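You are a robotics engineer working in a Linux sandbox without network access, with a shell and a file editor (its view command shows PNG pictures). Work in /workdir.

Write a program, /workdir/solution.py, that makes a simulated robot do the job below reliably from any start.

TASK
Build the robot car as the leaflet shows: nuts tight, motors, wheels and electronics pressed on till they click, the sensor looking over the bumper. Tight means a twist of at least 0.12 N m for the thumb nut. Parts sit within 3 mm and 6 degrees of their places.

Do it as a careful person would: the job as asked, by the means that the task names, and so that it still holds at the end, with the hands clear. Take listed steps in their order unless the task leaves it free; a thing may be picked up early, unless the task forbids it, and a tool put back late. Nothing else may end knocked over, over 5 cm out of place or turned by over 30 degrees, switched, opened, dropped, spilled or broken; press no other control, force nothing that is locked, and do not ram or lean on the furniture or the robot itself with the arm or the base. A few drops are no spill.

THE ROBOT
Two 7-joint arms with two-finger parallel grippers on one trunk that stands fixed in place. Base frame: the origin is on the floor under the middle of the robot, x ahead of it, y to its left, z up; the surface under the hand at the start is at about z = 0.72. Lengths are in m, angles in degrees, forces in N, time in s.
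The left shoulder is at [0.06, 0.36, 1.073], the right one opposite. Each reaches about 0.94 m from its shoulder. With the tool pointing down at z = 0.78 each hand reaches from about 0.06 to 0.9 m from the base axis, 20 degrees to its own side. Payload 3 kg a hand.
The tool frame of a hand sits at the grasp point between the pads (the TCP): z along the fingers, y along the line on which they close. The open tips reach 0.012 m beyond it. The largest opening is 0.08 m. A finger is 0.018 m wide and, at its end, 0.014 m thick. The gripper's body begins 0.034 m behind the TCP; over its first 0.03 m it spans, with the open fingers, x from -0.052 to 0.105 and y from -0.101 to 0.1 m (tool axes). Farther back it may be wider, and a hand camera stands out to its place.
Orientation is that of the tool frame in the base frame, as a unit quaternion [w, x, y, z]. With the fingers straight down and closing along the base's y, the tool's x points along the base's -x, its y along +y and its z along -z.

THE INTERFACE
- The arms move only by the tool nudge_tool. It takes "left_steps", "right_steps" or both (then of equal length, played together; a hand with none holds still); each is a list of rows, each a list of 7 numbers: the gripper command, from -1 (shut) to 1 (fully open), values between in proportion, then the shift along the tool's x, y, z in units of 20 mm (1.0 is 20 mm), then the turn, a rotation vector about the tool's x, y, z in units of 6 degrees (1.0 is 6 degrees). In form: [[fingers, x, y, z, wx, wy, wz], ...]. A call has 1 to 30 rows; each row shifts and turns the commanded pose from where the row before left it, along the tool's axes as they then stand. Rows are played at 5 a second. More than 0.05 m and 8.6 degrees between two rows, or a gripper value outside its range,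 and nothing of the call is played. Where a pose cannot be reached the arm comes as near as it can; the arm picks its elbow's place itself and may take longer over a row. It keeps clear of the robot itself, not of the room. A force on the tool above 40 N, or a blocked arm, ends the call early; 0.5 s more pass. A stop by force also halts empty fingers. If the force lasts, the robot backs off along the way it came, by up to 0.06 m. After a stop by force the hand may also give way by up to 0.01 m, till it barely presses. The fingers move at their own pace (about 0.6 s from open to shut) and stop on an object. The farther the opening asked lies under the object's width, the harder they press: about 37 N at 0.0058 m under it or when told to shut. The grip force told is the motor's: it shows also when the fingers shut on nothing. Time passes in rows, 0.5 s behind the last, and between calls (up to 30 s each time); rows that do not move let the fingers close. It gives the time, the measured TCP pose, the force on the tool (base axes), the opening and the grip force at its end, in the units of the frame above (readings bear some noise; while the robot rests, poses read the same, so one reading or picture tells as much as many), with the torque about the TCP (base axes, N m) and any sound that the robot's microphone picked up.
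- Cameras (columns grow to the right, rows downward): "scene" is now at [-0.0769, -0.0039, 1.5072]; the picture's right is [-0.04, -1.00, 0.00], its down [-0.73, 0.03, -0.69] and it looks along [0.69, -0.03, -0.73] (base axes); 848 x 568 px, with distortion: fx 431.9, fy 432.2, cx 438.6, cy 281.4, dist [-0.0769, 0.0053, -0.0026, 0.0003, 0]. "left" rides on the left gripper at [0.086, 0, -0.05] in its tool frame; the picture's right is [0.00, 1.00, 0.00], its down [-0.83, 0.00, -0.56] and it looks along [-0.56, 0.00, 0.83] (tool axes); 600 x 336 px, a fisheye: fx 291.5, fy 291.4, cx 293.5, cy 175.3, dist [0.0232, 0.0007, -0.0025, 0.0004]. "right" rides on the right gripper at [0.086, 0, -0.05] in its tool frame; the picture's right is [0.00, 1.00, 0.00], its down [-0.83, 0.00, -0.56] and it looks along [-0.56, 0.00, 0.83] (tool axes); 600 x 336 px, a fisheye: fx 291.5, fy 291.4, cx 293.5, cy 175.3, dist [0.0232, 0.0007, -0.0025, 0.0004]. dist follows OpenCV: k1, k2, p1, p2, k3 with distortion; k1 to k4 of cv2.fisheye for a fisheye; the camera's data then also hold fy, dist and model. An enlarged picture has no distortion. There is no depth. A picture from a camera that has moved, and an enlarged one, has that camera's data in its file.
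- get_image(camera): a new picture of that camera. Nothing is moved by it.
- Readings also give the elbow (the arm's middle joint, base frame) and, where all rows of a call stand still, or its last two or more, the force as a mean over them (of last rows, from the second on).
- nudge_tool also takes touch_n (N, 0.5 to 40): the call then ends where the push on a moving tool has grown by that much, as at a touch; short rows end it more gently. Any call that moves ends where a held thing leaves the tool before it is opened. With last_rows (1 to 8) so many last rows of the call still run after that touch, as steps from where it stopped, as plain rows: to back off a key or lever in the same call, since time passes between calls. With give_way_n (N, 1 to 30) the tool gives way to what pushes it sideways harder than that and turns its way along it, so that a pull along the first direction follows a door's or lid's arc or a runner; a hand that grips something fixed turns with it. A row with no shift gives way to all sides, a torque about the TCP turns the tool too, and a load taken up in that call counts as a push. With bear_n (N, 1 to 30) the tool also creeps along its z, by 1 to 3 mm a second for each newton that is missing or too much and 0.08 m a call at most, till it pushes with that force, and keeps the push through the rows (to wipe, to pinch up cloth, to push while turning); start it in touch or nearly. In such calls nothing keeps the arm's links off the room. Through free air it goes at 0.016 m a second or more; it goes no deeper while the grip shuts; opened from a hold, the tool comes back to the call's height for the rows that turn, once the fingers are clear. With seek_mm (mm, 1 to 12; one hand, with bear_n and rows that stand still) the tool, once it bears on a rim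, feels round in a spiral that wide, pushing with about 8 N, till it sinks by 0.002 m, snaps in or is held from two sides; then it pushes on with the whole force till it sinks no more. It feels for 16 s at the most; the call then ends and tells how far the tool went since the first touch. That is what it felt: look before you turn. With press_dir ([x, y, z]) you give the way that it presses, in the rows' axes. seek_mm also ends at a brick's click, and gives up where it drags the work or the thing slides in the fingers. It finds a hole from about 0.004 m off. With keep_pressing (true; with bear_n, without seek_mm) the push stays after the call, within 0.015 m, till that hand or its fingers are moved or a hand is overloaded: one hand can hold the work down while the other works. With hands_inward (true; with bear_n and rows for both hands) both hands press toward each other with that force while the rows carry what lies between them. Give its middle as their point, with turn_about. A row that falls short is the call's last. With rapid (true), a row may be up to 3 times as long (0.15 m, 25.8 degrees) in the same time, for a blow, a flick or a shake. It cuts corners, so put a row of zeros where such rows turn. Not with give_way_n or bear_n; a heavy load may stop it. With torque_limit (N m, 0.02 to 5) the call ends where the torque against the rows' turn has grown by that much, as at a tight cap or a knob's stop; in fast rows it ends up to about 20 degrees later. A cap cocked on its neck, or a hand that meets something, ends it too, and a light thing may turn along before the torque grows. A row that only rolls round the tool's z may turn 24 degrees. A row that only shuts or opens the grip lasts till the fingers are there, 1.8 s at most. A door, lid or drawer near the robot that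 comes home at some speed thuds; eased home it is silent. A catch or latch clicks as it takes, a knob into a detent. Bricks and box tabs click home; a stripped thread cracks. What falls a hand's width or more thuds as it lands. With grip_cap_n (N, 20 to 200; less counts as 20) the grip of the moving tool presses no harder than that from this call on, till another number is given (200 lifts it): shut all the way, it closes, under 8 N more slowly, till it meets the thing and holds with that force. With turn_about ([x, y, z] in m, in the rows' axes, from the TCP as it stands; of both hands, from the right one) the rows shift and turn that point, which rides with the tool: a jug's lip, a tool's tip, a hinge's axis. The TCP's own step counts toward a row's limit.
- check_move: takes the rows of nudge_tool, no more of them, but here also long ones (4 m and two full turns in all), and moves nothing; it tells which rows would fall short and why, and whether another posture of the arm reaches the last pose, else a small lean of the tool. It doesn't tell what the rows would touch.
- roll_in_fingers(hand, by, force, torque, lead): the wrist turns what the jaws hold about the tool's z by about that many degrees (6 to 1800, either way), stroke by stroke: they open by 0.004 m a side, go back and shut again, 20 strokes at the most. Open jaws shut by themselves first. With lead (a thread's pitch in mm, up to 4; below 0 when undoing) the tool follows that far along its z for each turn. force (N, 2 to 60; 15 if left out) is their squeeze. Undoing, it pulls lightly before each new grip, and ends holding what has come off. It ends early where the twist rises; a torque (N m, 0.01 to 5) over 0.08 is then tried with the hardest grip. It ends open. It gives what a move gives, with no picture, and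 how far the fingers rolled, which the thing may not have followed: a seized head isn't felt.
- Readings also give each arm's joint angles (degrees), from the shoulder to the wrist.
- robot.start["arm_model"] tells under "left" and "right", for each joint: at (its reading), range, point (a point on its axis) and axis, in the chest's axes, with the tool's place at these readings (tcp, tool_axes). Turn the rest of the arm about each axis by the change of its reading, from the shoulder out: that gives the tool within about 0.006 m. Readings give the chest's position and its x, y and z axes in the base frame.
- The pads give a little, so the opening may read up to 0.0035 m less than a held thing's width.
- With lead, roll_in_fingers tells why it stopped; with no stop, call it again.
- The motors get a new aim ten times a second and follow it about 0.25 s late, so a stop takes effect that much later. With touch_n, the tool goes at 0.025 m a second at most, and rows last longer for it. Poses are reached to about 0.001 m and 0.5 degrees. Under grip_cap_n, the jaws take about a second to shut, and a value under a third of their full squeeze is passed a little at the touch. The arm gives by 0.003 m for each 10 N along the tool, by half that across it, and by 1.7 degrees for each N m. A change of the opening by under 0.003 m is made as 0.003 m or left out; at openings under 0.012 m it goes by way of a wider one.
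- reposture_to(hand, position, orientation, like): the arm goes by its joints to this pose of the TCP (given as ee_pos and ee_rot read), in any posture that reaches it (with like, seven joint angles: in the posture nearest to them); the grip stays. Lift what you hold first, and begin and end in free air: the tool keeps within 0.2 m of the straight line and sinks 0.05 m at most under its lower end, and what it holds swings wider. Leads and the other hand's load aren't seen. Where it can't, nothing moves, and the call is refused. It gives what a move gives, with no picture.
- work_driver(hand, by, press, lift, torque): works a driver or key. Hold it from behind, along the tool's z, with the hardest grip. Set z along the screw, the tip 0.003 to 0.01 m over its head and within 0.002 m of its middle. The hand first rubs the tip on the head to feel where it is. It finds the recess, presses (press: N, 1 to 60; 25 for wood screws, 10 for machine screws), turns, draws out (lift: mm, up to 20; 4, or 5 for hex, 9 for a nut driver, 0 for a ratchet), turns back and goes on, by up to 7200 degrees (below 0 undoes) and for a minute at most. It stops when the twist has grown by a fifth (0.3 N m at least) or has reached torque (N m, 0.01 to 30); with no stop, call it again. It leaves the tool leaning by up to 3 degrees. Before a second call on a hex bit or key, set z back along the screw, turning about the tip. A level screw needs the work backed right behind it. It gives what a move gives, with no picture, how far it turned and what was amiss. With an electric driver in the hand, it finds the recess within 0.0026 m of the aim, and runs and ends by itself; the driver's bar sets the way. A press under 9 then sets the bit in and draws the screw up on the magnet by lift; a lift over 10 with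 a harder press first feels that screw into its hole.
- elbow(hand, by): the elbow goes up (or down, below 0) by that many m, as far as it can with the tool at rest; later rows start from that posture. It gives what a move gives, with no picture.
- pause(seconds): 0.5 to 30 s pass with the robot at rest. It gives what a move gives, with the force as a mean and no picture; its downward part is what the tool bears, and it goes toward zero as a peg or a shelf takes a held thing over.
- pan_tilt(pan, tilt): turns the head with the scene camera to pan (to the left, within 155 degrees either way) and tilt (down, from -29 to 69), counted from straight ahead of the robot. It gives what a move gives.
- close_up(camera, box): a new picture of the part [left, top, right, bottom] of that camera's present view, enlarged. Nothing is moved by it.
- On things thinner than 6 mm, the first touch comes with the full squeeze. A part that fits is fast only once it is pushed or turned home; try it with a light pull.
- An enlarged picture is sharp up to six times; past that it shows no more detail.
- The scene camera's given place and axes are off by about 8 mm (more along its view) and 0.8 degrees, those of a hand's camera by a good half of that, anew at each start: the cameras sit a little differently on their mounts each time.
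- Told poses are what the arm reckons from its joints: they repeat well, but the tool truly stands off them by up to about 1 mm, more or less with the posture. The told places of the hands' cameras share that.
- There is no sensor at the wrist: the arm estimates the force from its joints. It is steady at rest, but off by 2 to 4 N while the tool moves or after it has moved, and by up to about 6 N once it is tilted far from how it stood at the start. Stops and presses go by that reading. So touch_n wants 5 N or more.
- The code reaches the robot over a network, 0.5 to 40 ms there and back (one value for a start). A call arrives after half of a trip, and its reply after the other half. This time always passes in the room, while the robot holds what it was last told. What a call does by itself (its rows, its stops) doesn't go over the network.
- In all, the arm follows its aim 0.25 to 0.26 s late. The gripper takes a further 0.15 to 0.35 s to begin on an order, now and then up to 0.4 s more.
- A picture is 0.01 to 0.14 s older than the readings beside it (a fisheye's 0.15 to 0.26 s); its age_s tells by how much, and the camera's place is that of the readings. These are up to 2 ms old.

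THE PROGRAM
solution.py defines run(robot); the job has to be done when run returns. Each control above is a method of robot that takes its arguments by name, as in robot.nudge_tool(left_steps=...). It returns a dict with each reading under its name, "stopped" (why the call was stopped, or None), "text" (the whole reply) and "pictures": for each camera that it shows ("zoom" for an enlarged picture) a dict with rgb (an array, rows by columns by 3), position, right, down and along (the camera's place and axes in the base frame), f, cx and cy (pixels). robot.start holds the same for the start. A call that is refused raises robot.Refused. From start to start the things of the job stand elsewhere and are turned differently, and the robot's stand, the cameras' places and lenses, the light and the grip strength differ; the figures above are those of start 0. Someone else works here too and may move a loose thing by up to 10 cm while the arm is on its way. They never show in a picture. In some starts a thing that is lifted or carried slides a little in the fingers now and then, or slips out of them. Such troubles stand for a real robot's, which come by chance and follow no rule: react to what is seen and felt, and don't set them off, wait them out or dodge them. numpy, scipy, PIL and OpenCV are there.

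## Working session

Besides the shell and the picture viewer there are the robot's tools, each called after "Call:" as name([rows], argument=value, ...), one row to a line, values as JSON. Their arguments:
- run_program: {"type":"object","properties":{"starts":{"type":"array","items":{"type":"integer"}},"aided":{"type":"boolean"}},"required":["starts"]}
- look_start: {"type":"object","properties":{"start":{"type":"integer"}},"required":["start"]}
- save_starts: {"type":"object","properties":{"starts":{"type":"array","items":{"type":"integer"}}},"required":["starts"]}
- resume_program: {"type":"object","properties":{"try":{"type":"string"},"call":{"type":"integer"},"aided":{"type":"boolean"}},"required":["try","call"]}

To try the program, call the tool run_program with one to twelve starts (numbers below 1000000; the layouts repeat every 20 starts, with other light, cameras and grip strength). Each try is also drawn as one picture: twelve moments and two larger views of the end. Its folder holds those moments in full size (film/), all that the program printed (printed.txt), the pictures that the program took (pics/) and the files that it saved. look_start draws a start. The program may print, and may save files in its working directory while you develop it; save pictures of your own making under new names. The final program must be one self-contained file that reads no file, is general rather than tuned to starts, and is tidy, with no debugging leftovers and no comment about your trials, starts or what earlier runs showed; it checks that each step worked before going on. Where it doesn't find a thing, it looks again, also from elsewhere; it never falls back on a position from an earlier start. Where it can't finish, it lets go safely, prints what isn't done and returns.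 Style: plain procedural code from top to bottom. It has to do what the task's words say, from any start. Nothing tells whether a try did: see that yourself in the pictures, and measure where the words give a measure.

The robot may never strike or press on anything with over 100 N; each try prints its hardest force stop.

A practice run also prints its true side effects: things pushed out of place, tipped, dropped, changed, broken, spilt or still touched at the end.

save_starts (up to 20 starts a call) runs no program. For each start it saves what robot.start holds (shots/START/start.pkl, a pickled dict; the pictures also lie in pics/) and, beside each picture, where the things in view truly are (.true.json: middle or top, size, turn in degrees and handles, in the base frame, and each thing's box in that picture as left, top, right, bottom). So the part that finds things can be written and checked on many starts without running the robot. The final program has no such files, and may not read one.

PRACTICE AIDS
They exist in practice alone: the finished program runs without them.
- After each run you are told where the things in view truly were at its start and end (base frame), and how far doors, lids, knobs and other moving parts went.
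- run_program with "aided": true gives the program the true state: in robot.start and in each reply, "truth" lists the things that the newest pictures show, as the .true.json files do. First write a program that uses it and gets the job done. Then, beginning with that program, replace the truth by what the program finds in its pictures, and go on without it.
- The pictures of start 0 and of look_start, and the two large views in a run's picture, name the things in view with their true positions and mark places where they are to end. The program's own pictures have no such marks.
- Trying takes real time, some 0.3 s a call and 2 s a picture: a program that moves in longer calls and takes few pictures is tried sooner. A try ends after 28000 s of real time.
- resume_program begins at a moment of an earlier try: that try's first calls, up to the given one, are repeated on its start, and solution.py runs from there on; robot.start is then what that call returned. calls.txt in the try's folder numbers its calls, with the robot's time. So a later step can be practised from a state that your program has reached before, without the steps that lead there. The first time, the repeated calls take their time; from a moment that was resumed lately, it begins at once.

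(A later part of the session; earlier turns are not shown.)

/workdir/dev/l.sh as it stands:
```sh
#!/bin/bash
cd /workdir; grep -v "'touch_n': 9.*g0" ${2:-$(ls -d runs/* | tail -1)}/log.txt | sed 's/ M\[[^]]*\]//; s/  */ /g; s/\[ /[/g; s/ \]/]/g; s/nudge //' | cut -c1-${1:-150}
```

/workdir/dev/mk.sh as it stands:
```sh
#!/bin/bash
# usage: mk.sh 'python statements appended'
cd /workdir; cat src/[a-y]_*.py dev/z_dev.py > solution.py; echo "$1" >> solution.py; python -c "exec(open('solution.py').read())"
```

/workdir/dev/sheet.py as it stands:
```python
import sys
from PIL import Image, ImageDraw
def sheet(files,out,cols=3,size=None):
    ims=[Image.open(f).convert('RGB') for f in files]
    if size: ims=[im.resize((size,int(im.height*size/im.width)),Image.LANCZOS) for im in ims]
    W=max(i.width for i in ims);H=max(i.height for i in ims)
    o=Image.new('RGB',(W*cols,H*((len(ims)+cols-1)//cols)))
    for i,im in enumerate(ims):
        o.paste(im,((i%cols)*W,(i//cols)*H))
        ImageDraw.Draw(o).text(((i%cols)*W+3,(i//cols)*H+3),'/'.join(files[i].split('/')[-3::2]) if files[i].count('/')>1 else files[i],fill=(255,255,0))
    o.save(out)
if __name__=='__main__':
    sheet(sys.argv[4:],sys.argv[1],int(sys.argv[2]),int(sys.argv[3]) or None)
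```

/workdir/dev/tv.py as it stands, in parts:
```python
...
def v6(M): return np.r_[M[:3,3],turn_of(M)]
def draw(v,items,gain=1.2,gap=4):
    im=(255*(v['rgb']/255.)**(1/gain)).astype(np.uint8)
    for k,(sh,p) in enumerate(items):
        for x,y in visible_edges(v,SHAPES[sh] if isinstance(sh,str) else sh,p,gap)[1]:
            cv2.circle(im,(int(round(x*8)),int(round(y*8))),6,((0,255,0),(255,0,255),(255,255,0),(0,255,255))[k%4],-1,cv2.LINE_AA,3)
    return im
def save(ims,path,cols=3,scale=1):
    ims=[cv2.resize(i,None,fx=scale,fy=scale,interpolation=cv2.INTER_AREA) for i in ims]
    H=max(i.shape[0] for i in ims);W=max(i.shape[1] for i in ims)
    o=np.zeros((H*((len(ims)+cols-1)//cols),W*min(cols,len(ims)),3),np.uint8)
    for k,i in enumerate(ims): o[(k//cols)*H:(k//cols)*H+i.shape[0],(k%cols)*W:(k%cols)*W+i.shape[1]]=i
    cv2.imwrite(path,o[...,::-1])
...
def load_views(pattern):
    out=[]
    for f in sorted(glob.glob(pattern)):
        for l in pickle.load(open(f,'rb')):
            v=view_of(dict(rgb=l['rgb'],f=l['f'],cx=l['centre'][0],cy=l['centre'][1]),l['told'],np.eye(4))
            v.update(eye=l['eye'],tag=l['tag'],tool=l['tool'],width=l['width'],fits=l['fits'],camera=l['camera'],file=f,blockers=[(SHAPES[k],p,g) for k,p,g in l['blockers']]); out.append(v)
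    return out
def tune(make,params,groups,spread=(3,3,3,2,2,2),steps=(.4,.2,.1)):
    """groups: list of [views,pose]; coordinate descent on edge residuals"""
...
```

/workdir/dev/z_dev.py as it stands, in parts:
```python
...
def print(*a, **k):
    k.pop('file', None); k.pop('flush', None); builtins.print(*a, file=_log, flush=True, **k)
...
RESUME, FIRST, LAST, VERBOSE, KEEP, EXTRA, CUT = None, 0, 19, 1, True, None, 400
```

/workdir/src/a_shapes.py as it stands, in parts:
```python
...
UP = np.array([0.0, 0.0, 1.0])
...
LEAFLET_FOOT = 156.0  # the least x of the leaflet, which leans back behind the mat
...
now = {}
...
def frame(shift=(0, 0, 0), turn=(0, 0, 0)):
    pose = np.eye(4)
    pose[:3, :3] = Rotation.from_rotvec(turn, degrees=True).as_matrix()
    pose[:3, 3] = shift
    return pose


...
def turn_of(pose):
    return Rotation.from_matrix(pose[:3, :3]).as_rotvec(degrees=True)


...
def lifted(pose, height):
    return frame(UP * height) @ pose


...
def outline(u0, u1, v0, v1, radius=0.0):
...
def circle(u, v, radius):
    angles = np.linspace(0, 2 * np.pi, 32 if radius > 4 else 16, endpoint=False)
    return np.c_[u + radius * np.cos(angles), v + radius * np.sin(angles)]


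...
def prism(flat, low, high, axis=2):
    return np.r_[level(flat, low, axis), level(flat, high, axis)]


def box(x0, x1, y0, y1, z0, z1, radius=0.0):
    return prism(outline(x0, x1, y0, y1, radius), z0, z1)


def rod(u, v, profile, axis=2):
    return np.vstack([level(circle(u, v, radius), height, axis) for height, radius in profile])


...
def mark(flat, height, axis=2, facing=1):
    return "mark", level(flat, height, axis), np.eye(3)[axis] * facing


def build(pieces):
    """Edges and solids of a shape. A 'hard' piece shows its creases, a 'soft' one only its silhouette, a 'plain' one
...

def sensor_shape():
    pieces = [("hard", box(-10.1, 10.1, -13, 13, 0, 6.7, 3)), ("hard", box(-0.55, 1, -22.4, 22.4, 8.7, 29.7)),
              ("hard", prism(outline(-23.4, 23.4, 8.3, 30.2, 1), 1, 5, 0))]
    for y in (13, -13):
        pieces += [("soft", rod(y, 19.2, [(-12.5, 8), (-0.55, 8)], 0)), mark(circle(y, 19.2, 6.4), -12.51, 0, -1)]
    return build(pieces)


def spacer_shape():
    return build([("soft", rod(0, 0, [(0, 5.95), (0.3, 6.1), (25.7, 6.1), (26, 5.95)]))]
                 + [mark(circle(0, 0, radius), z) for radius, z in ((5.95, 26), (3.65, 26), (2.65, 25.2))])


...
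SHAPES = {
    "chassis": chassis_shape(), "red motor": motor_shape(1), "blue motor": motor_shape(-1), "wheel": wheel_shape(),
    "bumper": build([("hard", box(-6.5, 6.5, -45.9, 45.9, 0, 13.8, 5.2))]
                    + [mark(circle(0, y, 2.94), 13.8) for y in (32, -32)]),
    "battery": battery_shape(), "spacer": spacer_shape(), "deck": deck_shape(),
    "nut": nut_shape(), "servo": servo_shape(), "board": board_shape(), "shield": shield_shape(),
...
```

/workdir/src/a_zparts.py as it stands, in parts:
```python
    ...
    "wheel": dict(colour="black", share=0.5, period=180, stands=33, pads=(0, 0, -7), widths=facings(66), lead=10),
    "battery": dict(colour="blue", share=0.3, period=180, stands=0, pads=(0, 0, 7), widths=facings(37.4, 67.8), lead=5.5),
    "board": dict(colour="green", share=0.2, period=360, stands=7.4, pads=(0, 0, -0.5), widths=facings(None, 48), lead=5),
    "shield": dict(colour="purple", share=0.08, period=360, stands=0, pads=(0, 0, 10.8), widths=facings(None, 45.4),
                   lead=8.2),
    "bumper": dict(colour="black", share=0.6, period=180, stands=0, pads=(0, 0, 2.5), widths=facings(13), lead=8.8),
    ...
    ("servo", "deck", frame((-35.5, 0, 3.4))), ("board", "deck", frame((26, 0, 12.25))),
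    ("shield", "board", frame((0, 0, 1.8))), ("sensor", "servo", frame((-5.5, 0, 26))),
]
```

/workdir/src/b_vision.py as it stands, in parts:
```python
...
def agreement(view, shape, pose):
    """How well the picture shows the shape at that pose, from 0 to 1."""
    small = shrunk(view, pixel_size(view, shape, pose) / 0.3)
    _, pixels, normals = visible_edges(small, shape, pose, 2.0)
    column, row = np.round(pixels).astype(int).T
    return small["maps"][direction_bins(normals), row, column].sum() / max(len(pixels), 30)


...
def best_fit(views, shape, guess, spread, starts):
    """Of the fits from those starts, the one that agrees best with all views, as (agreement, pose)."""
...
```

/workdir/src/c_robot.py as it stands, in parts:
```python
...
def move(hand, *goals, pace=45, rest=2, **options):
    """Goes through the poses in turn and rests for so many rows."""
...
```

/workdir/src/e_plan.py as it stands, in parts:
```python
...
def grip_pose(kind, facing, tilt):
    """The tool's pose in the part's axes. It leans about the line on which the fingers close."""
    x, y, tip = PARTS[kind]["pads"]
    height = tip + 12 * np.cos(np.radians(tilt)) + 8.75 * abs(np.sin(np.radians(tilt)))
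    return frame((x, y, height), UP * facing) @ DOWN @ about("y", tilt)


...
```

```bash
cd /workdir; cat > /tmp/x.py <<'E'
RESUME="/workdir/runs/022_start8/state_nut3.pkl"; FIRST=15; LAST=19; LEAFLET_FOOT=185; CUT=200
_restore=restore
def restore(robot,path):
    _restore(robot,path); thing=next(t for t in now['things'] if t['on']=='right')
    thing.update(on=now['things'][0],pose=frame((-66,-19,29.4)),fast=True); now['opening']['right']=25
    move('right',lifted(now['tool']['right'],42),pace=10)
E
dev/mk.sh "$(cat /tmp/x.py)"
```

```text
(no output)
```

Call:
resume_program(try="022_start8", call=430)

```text
start 8: the program ran to its end; ended at 1062 s after 121 calls; force stops 0; side effects: none; picture: runs/026_start8/film.png
truly, at the start (base frame, m): battery pack middle [0.522, 0.195, 0.749], turned -90.0 degrees; bumper bar middle [0.377, 0.165, 0.747], turned -90.0 degrees; upper deck middle [0.445, -0.328, 0.749], turned -90.0 degrees; deck spacer middle [0.522, 0.115, 0.753], turned -90.0 degrees; deck spacer middle [0.492, 0.07, 0.753], turned -90.0 degrees; deck spacer middle [0.462, 0.115, 0.753], turned -90.0 degrees; deck spacer middle [0.432, 0.07, 0.753], turned -90.0 degrees; red banded motor middle [0.612, 0.125, 0.751], turned -90.0 degrees; car wheel middle [0.611, 0.208, 0.773], turned -180.0 degrees; blue banded motor middle [0.612, -0.245, 0.751], turned -90.0 degrees; car wheel middle [0.611, -0.328, 0.773], turned 0.0 degrees; thumb nut middle [0.385, 0.018, 0.745], turned -90.0 degrees; thumb nut middle [0.385, -0.034, 0.745], turned -90.0 degrees; thumb nut middle [0.385, -0.086, 0.745], turned -90.0 degrees; thumb nut middle [0.385, -0.138, 0.745], turned -90.0 degrees; control board middle [0.502, -0.23, 0.752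], turned -90.0 degrees
truly, at the end (base frame, m): battery pack middle [0.501, -0.06, 0.777], turned -90.0 degrees; bumper bar middle [0.444, -0.06, 0.775], turned -90.0 degrees; upper deck middle [0.538, -0.06, 0.803], turned -90.0 degrees; deck spacer middle [0.61, -0.08, 0.781], turned -102.0 degrees; deck spacer middle [0.61, -0.041, 0.781], turned -87.0 degrees; deck spacer middle [0.466, -0.079, 0.781], turned -175.0 degrees; deck spacer middle [0.466, -0.041, 0.781], turned -11.0 degrees; red banded motor middle [0.58, -0.022, 0.779], turned -90.0 degrees; car wheel middle [0.56, 0.004, 0.779], turned 180.0 degrees; blue banded motor middle [0.579, -0.098, 0.779], turned -90.0 degrees; car wheel middle [0.56, -0.125, 0.779], turned 1.0 degrees; thumb nut middle [0.385, 0.018, 0.745], turned -90.0 degrees; thumb nut middle [0.385, -0.034, 0.745], turned -90.0 degrees; thumb nut middle [0.385, -0.086, 0.745], turned -90.0 degrees; thumb nut middle [0.466, -0.079, 0.803], turned -110.0 degrees; control board middle [0.565, -0.06, 0.812], turned -90.0 degrees
```

```bash
cd /workdir; dev/l.sh 200
```

```text
== state 15 at call 431 t=843.2
 plan servo left grip [0. 0. 21. 0. -0. 0.] seat yaw 0 stretch 340 523
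 measure deck [1.9 0.29 0.57 -0.09 0.11 -0.51] [0.52, 0.45]
 measure servo [-0.07 -0.04 1.45 -0.06 0.17 -0.84] [0.6, 0.52]
 held servo [0.11 0.17 1.03 -0.27 2.38 0.17] [0.58] w11.6 loose [-0.45 0.51 0.37] 0.58
 held servo [0.19 0.1 -0.12 -0.07 -0.1 0.09] [0.5] w11.6 loose [-0.3 0.21 -0.08] 0.50
 #450 {'touch_n': 8} [-0.37 -0.35 1.8 -0.03 0.04 -0.14] F[-0.8 -2.7 4.7] w11.6 g22.1 stopped in row 7: touch
 #451 {'bear_n': 14} [-0.32 -0.45 1.49 -0.02 0.15 -0.14] F[-2.2 -0. 13.4] w11.6 g21.4 
 #452 {'bear_n': 18} [-0.27 -0.55 1.4 -0.03 0.04 -0.14] F[-3.3 1.3 17.5] w11.6 g21.9 
 #453 {'bear_n': 22} [-0.72 -0.31 0.39 0.09 0.15 -0.14] F[-4.3 3.2 20.8] w11.6 g21.5 heard: snap
 #454 {'bear_n': 5} [-0.76 -0.21 0.49 0.09 0.27 -0.14] F[-0.1 -1.6 6.2] w11.6 g21.7 
 measure servo [1.55 0.04 0.79 0.07 0.15 -0.14] [0.46, 0.46]
== state 16 at call 460 t=894.3
 plan board right grip [0. 0. 11.5 0. -0. 0.] seat yaw 0 stretch 388 500
 measure deck [1.45 -0.55 0.6 0.1 -0.08 -0.37] [0.62, 0.43]
 measure board [0.57 -0.69 0.1 0.02 0.23 0.15] [0.67, 0.5]
 held board [-0.13 -0.06 0.18 -0.47 -0.13 -0.16] [0.54] w47.1 loose [-0.06 0.05 -0.03] 0.53
 held board [-0.11 -0.12 -0.08 -0.01 -0.09 -0.02] [0.4] w47.1 loose [0.44 2.18 4.84] 0.29
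 #482 {'touch_n': 8} [0.35 0.38 1.62 -0.08 0.11 0.28] F[-1.4 0.7 9.9] w47.1 g24.0 
 #483 {'bear_n': 14} [0.37 0.58 1.52 -0.08 -0.01 0.28] F[-1.4 -0.3 13.3] w47.1 g24.1 
 #484 {'bear_n': 18} [0.37 0.58 1.42 -0.08 -0.01 0.28] F[-2.5 0.4 17.2] w47.1 g24.4 
 #485 {'bear_n': 22} [0.47 0.7 1.22 0.04 -0.01 0.28] F[-4.2 -0.6 21.5] w47.1 g23.9 
 #486 {'bear_n': 26} [0.35 0.58 0.22 -0.08 0.11 0.39] F[-6.7 -4.2 25.4] w47.1 g24.5 heard: snap
 #487 {'bear_n': 5} [0.25 0.28 0.42 -0.08 0.11 0.28] F[0.1 0.6 6.6] w47.1 g24.7 
 measure board [1.67 -0.19 1.01 0.09 0.14 -0.03] [0.6, 0.44]
== state 17 at call 493 t=952.4
 plan shield right grip [0. 0. 22.8 0. -0. 0.] seat yaw 0 stretch 297 499
 measure board [1.73 -0.14 0.96 0.02 0.12 -0.07] [0.61, 0.48]
 measure shield [0.31 -0.47 -0.13 0.02 -0.16 0.02] [0.73, 0.56]
 held shield [-0.12 -0.16 -0.46 -0.1 0.21 -0.05] [0.6] w44.5 loose [0.11 -0.09 0.03] 0.61
 held shield [0.07 0.11 -0.13 -0.06 -0.02 -0.04] [0.42] w44.5 loose [1.54 1.94 5.75] 0.38
 #510 {'touch_n': 8} [0.26 0.12 4.03 -0.09 0.15 -0.] F[-3. 0.3 3.7] w44.5 g23.8 stopped in row 7: touch
 #511 {'bear_n': 14} [0.5 0.36 3.73 0.02 0.04 -0.] F[-5.8 -1.4 12.8] w44.5 g24.5 
 #512 {'bear_n': 18} [0.55 0.46 3.63 0.02 -0.08 -0.] F[-5.5 -2.4 17.2] w44.5 g24.3 
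 #513 {'bear_n': 22} [0.2 0.36 2.53 0.02 0.04 -0.] F[-8. -3.3 21.1] w44.5 g24.0 heard: snap
 #514 {'bear_n': 5} [0.25 0.26 2.73 0.02 -0.08 -0.] F[-2.9 0.5 6.1] w44.5 g24.1 
 measure shield [1.45 -0.05 3.71 0.03 0.03 -0.] [0.31, 0.18]
== state 18 at call 520 t=1001.3
 plan sensor left grip [2. 0. 24. 0. -0. 180.] seat yaw 0 stretch 354 519
 measure servo [0.71 0.05 1.09 -0.23 0.05 -0.33] [0.63, 0.49]
 measure sensor [1.47 -0.15 -0.79 -0.78 -0.01 -0.13] [0.75, 0.71]
 held sensor [-0.47 0.07 0.01 0.39 0.83 -0.19] [0.48] w46.6 loose [-4.39 2.85 1.5] 0.53
 held sensor [-1. -0.18 0.54 -0.22 -0.38 0.13] [0.62] w46.6 loose [-0.88 0.62 0.19] 0.66
 #541 {'touch_n': 8} [-0.64 0.08 -0.06 0.05 0.11 -0.01] F[-0.3 -1.9 1.6] w46.6 g26.7 stopped in row 7: touch
 #542 {'bear_n': 14} [-0.64 -0.18 -0.36 0.17 0.11 -0.01] F[-3.2 1.2 12.7] w46.6 g26.7 
 #543 {'bear_n': 18} [-0.64 -0.28 -0.46 0.17 0.11 -0.01] F[-4.5 2.8 17.8] w46.6 g26.7 
 #544 {'bear_n': 22} [-0.84 -0.12 -1.46 0.28 0.11 -0.12] F[-5.8 3.6 21.2] w46.6 g27.2 heard: snap
 #545 {'bear_n': 5} [-0.84 -0.02 -1.46 0.28 0.11 -0.12] F[-1.7 -1. 6.2] w46.6 g26.8 
 measure sensor [0.71 0. 0.21 -0.01 0.61 -0.14] [0.67, 0.44]
== state 19 at call 551 t=1061.8
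```

```bash
cd /workdir; ls runs/026_start8/ov | tr '\n' ' '; python dev/sheet.py /tmp/s.png 4 390 runs/026_start8/ov/{0458,0460,0491,0493,0495,0497,0518,0520,0524,0539,0549,0551}*.jpg
```

```text
0434_l_15.jpg 0436_l_15.jpg 0438_l_15.jpg 0440_l_15.jpg 0445_l_15.jpg 0447_l_15.jpg 0458_l_15.jpg 0460_l_15.jpg 0463_r_16.jpg 0465_r_16.jpg 0467_r_16.jpg 0469_r_16.jpg 0474_r_16.jpg 0476_r_16.jpg 0491_r_16.jpg 0493_r_16.jpg 0495_r_17.jpg 0497_r_17.jpg 0499_r_17.jpg 0501_r_17.jpg 0506_r_17.jpg 0508_r_17.jpg 0518_r_17.jpg 0520_r_17.jpg 0523_l_18.jpg 0525_l_18.jpg 0527_l_18.jpg 0529_l_18.jpg 0537_l_18.jpg 0539_l_18.jpg 0549_l_18.jpg 0551_l_18.jpg views_15_0434.pkl views_16_0463.pkl views_17_0495.pkl views_18_0523.pkl Traceback (most recent call last):
  File "/workdir/dev/sheet.py", line 13, in <module>
    sheet(sys.argv[4:],sys.argv[1],int(sys.argv[2]),int(sys.argv[3]) or None)
    ~~~~~^^^^^^^^^^^^^^^^^^^^^^^^^^^^^^^^^^^^^^^^^^^^^^^^^^^^^^^^^^^^^^^^^^^^
  File "/workdir/dev/sheet.py", line 4, in sheet
    ims=[Image.open(f).convert('RGB') for f in files]
         ~~~~~~~~~~^^^
    fp = builtins.open(filename, "rb")
FileNotFoundError: [Errno 2] No such file or directory: 'runs/026_start8/ov/0524*.jpg'
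```

View /tmp/s.png

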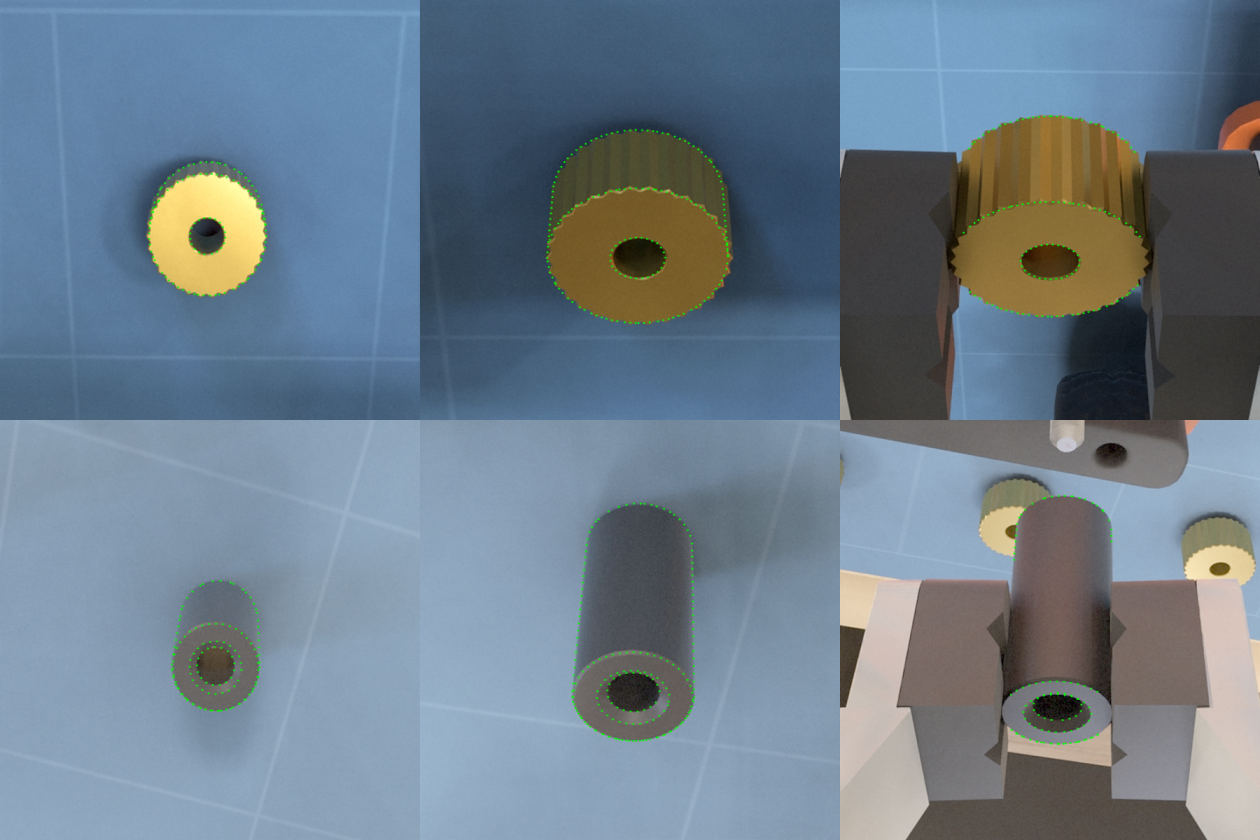

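```bash
cd /workdir; python dev/sheet.py /tmp/s.png 4 380 runs/026_start8/ov/{0460,0493,0508,0518,0520,0525,0539,0551}*.jpg
```

```text
(no output)
```

View /tmp/s.png

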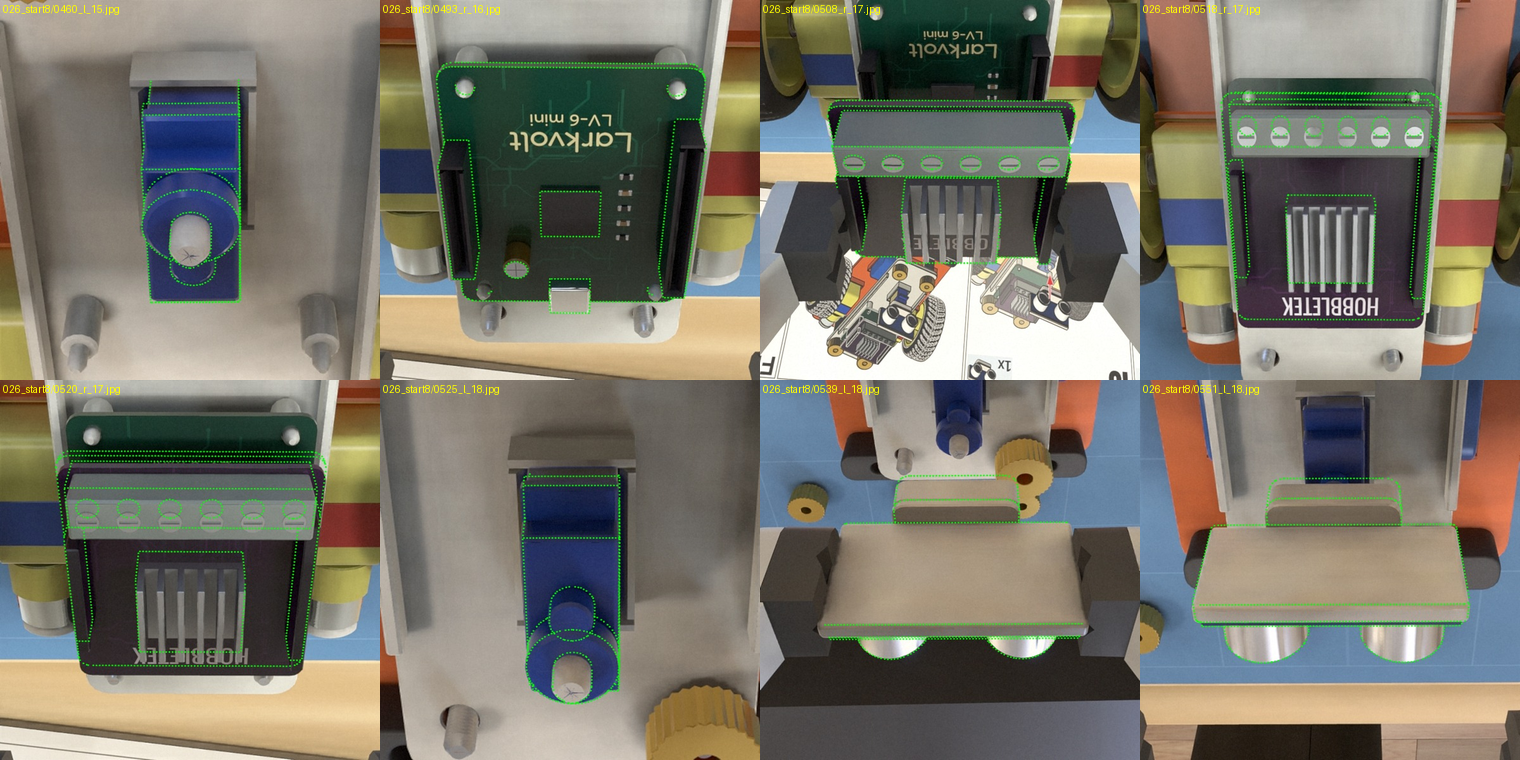

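```bash
cd /workdir; cat > /tmp/m4.py <<'E'
exec(open('/workdir/dev/tv.py').read())
V={v['tag'][:4]:v for v in load_views('/workdir/runs/026_start8/ov/views_1[5-8]*.pkl')}
board=V['0497']['fits']['board']
vs=[V['0518'],V['0520']]
for dx in (0,2):
  for dz in (3,4.5,6):
    g=board@frame((dx,0,dz)); m,p=best_fit(vs,SHAPES['shield'],g,(5,5,3,.3,.3,4),[g]); print(m,v6(inv(board)@p))
def make(bx0=-10.1,bx1=10.1,by=13,bz0=0,bz=6.7,px0=-.55,px1=1,py=22.4,pz0=8.7,pz1=29.7,wx=5,wy=23.4,wz0=8.3,wz1=30.2,ex=-12.5,er=8,ez=19.2,ey=13):
    pieces = [("hard", box(bx0,bx1, -by, by, bz0, bz, 3)), ("hard", box(px0, px1, -py, py, pz0, pz1)),
              ("hard", prism(outline(-wy, wy, wz0, wz1, 1), px1, wx, 0))]
    for y in (ey, -ey):
        pieces += [("soft", rod(y, ez, [(ex, er), (px0, er)], 0)), mark(circle(y, ez, 6.4), ex-.01, 0, -1)]
    return build(pieces)
G=[[[V['0527'],V['0529']],V['0529']['fits']['sensor']],[[V['0549'],V['0551']],V['0551']['fits']['sensor']],[[V['0539']],inv(grip_pose('sensor',180,0))]]
ims=[draw(v,[('sensor',g[1])],1.2,6) for g in G for v in g[0]]+[V['0537']['rgb']]
save(ims,'/tmp/s.png',3,0.8)
E
python /tmp/m4.py
```

```text
0.5003855 [-0.32  0.09  4.58  0.01 -0.05  0.07]
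0.5007454 [-0.32  0.09  4.58  0.01 -0.05  0.07]
0.5002492 [-0.32  0.09  4.58  0.01 -0.05  0.07]
0.39000922 [ 0.8   0.07  3.82 -0.01  0.33 -0.01]
0.3508194 [0.83 0.09 4.37 0.   0.77 0.04]
0.2917366 [1.17 0.09 5.19 0.01 0.35 0.08]
```

View /tmp/s.png

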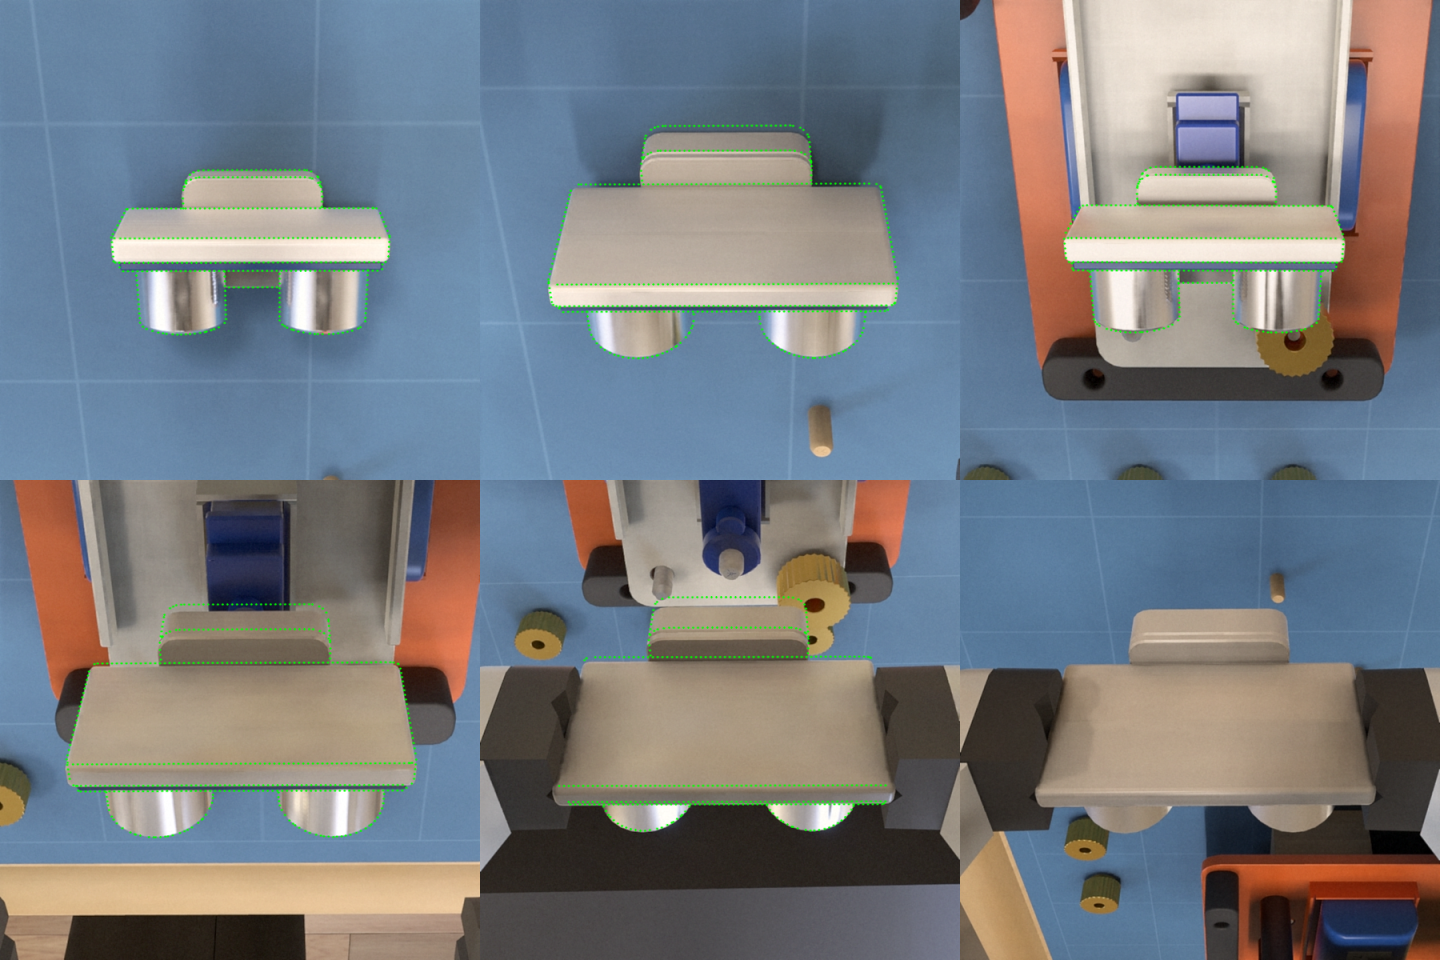

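```bash
cd /workdir; cat > /tmp/m5.py <<'E'
exec(open('/tmp/m4.py').read().split('G=[')[0].replace("for dx in (0,2)","for dx in ()"))
p=V['0529']['fits']['sensor']; print(v6(p)); p=frame(np.r_[p[:2,3],740.6],UP*turn_of(p)[2])
q=V['0551']['fits']['sensor']; print(v6(inv(V['0525']['fits']['servo'])@q))
G=[[[V['0527'],V['0529']],p],[[V['0549'],V['0551']],lifted(q,.8)],[[V['0539']],inv(grip_pose('sensor',180,0))]]
P=dict(bx1=10.1,bx0=-10.1,by=13,bz0=0.8,bz=6.7,px0=-.55,px1=1,py=22.4,pz1=28.9,wx=5,wy=23.4,wz0=7.8,wz1=29.4,ex=-12.5,er=8,ez=18.4,ey=13)
P=tune(make,P,G,spread=(1,1,.1,.1,.1,1),steps=(.4,.2))
for g in G: print(v6(g[1]),[agreement(v,make(**P),g[1]) for v in g[0]])
print(v6(inv(V['0525']['fits']['servo'])@G[1][1]))
ims=[draw(v,[(make(**P),g[1])],1.2,6) for g in G for v in g[0]][1::2]+[draw(V['0539'],[(make(**P),G[2][1])],1.2,6)]
save(ims,'/tmp/s.png',3,0.7)
E
python /tmp/m5.py
```

```text
[445.6  171.88 739.59  -0.59   0.59  90.05]
[-5.53 -0.17 25.09  0.21  0.57  0.17]
-0.632
-0.639 {'bx1': 10.1, 'bx0': -10.1, 'by': 13, 'bz0': 0.8, 'bz': 6.7, 'px0': -0.55, 'px1': 1, 'py': 22.4, 'pz1': 28.9, 'wx': 4.6, 'wy': 23.4, 'wz0': 7.8, 'wz1': 29.4, 'ex': -12.5, 'er': 8, 'ez': 18.4, 'ey': 13}
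-0.697 {'bx1': 9.9, 'bx0': -10.3, 'by': 13, 'bz0': 1.0, 'bz': 6.3, 'px0': -0.55, 'px1': 0.8, 'py': 22.2, 'pz1': 28.9, 'wx': 4.6, 'wy': 23.4, 'wz0': 7.8, 'wz1': 29.6, 'ex': -12.5, 'er': 8, 'ez': 18.6, 'ey': 13}
[445.59 172.47 740.43  -0.14   0.16  90.12] [np.float32(0.75818163), np.float32(0.76116264)]
[497.14 -59.58 825.02  -0.     0.53  -0.06] [np.float32(0.67896795), np.float32(0.5177884)]
[  -2.76   -0.12   23.65 -179.99    0.57    0.17] [np.float32(0.7137324)]
[-5.06 -0.19 26.08  0.22  0.48  0.2 ]
```

View /tmp/s.png

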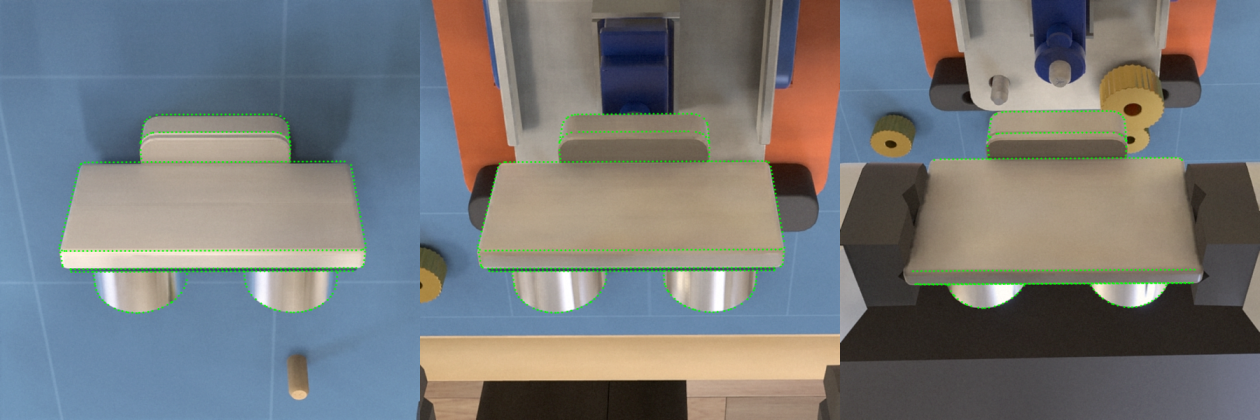

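```bash
cd /workdir; python - <<'E'
p='src/a_shapes.py'; s=open(p).read()
old=s[s.index("def sensor_shape"):s.index("def spacer_shape")]
new='''def sensor_shape():
    pieces = [("hard", box(-10, 10.2, -13, 13, 1, 6.3, 3)), ("plain", box(-9, 9, -12, 12, 0, 1)),
              ("hard", box(-0.25, 1.1, -22.2, 22.2, 8.3, 28.9)),
              ("hard", prism(outline(-23.4, 23.4, 7.8, 29.6, 1), 1.1, 4.9, 0))]
    for y in (13, -13):
        pieces += [("soft", rod(y, 18.6, [(-12.2, 8), (-0.25, 8)], 0)), mark(circle(y, 18.6, 6.4), -12.21, 0, -1)]
    return build(pieces)


'''
open(p,'w').write(s.replace(old,new))
p='src/a_zparts.py'; s=open(p).read()
s=s.replace('frame((0, 0, 1.8))','frame((0, 0, 4.55))').replace('lead=8.2','lead=5.5')
open(p,'w').write(s)
E
ls runs/002_start1/pics | tr '\n' ' '; ls /tmp/*.png | tr '\n' ' '
```

```text
000_left.json 000_left.png 000_right.json 000_right.png 000_scene.json 000_scene.png /tmp/a.png /tmp/b.png /tmp/battery.png /tmp/board.png /tmp/bumper.png /tmp/c.png /tmp/chF.png /tmp/chR.png /tmp/chassis.png /tmp/deck.png /tmp/deckF.png /tmp/deckR.png /tmp/f.png /tmp/g.png /tmp/leaf.png /tmp/motor.png /tmp/nut.png /tmp/s.png /tmp/s1.png /tmp/sensor.png /tmp/servo.png /tmp/sheet0.png /tmp/sheet1.png /tmp/shield.png /tmp/spacer.png /tmp/wheel.png 
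```

View /tmp/leaf.png

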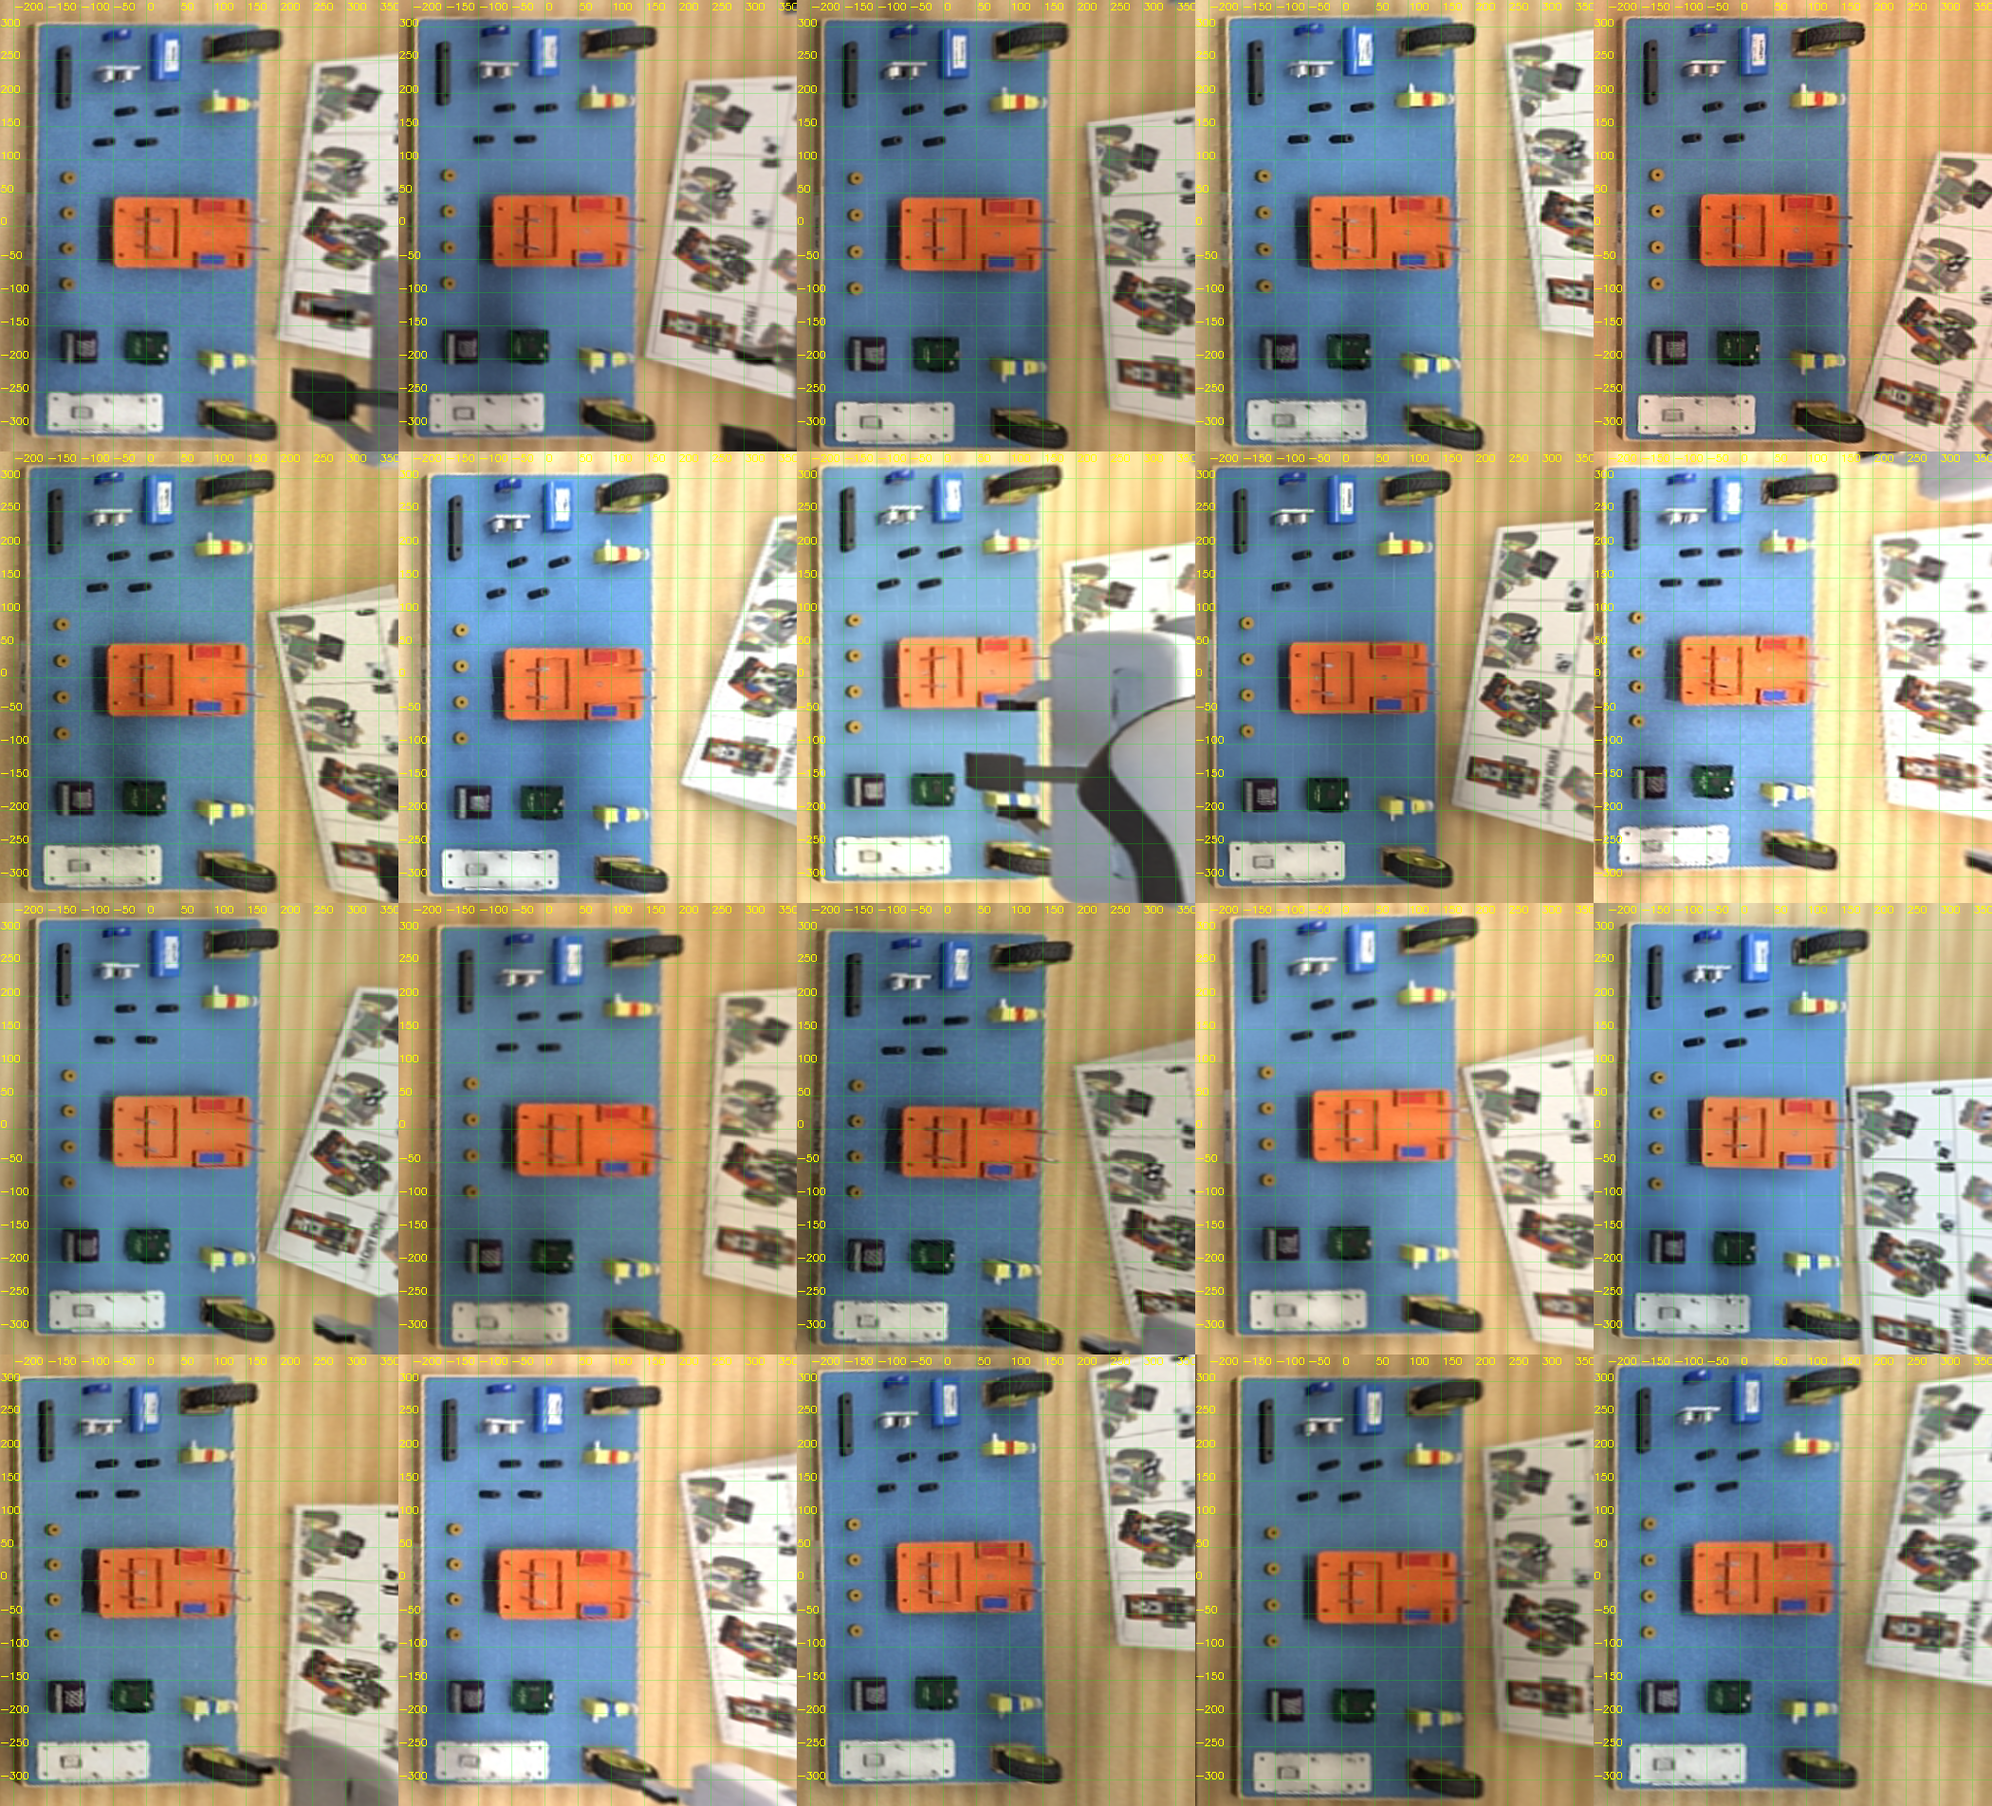

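```bash
cd /workdir; ls runs/003_start8/pics/*.png | tr '\n' ' ' | cut -c1-900; python dev/sheet.py /tmp/s.png 6 160 $(ls runs/003_start8/pics/*zoom.png | head -18)
```

```text
runs/003_start8/pics/000_left.png runs/003_start8/pics/000_right.png runs/003_start8/pics/000_scene.png runs/003_start8/pics/003_scene.png runs/003_start8/pics/004_zoom.png runs/003_start8/pics/005_zoom.png runs/003_start8/pics/006_zoom.png runs/003_start8/pics/007_zoom.png runs/003_start8/pics/008_zoom.png runs/003_start8/pics/009_zoom.png runs/003_start8/pics/010_zoom.png runs/003_start8/pics/011_zoom.png runs/003_start8/pics/012_zoom.png runs/003_start8/pics/013_zoom.png runs/003_start8/pics/014_zoom.png 
```

View /tmp/s.png

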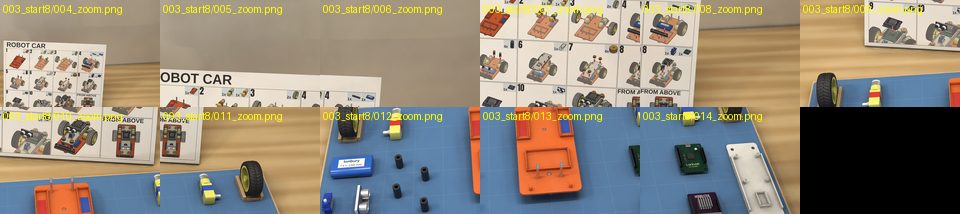

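```bash
cd /workdir; python -c "
from PIL import Image
a=Image.open('runs/003_start8/pics/004_zoom.png'); print(a.size)
w,h=a.size
a.crop((0,int(h*.36),int(w*.7),h)).resize((1190,int(1190*(h*.64)/(w*.7))),Image.LANCZOS).save('/tmp/s.png')"
```

```text
(848, 572)
```

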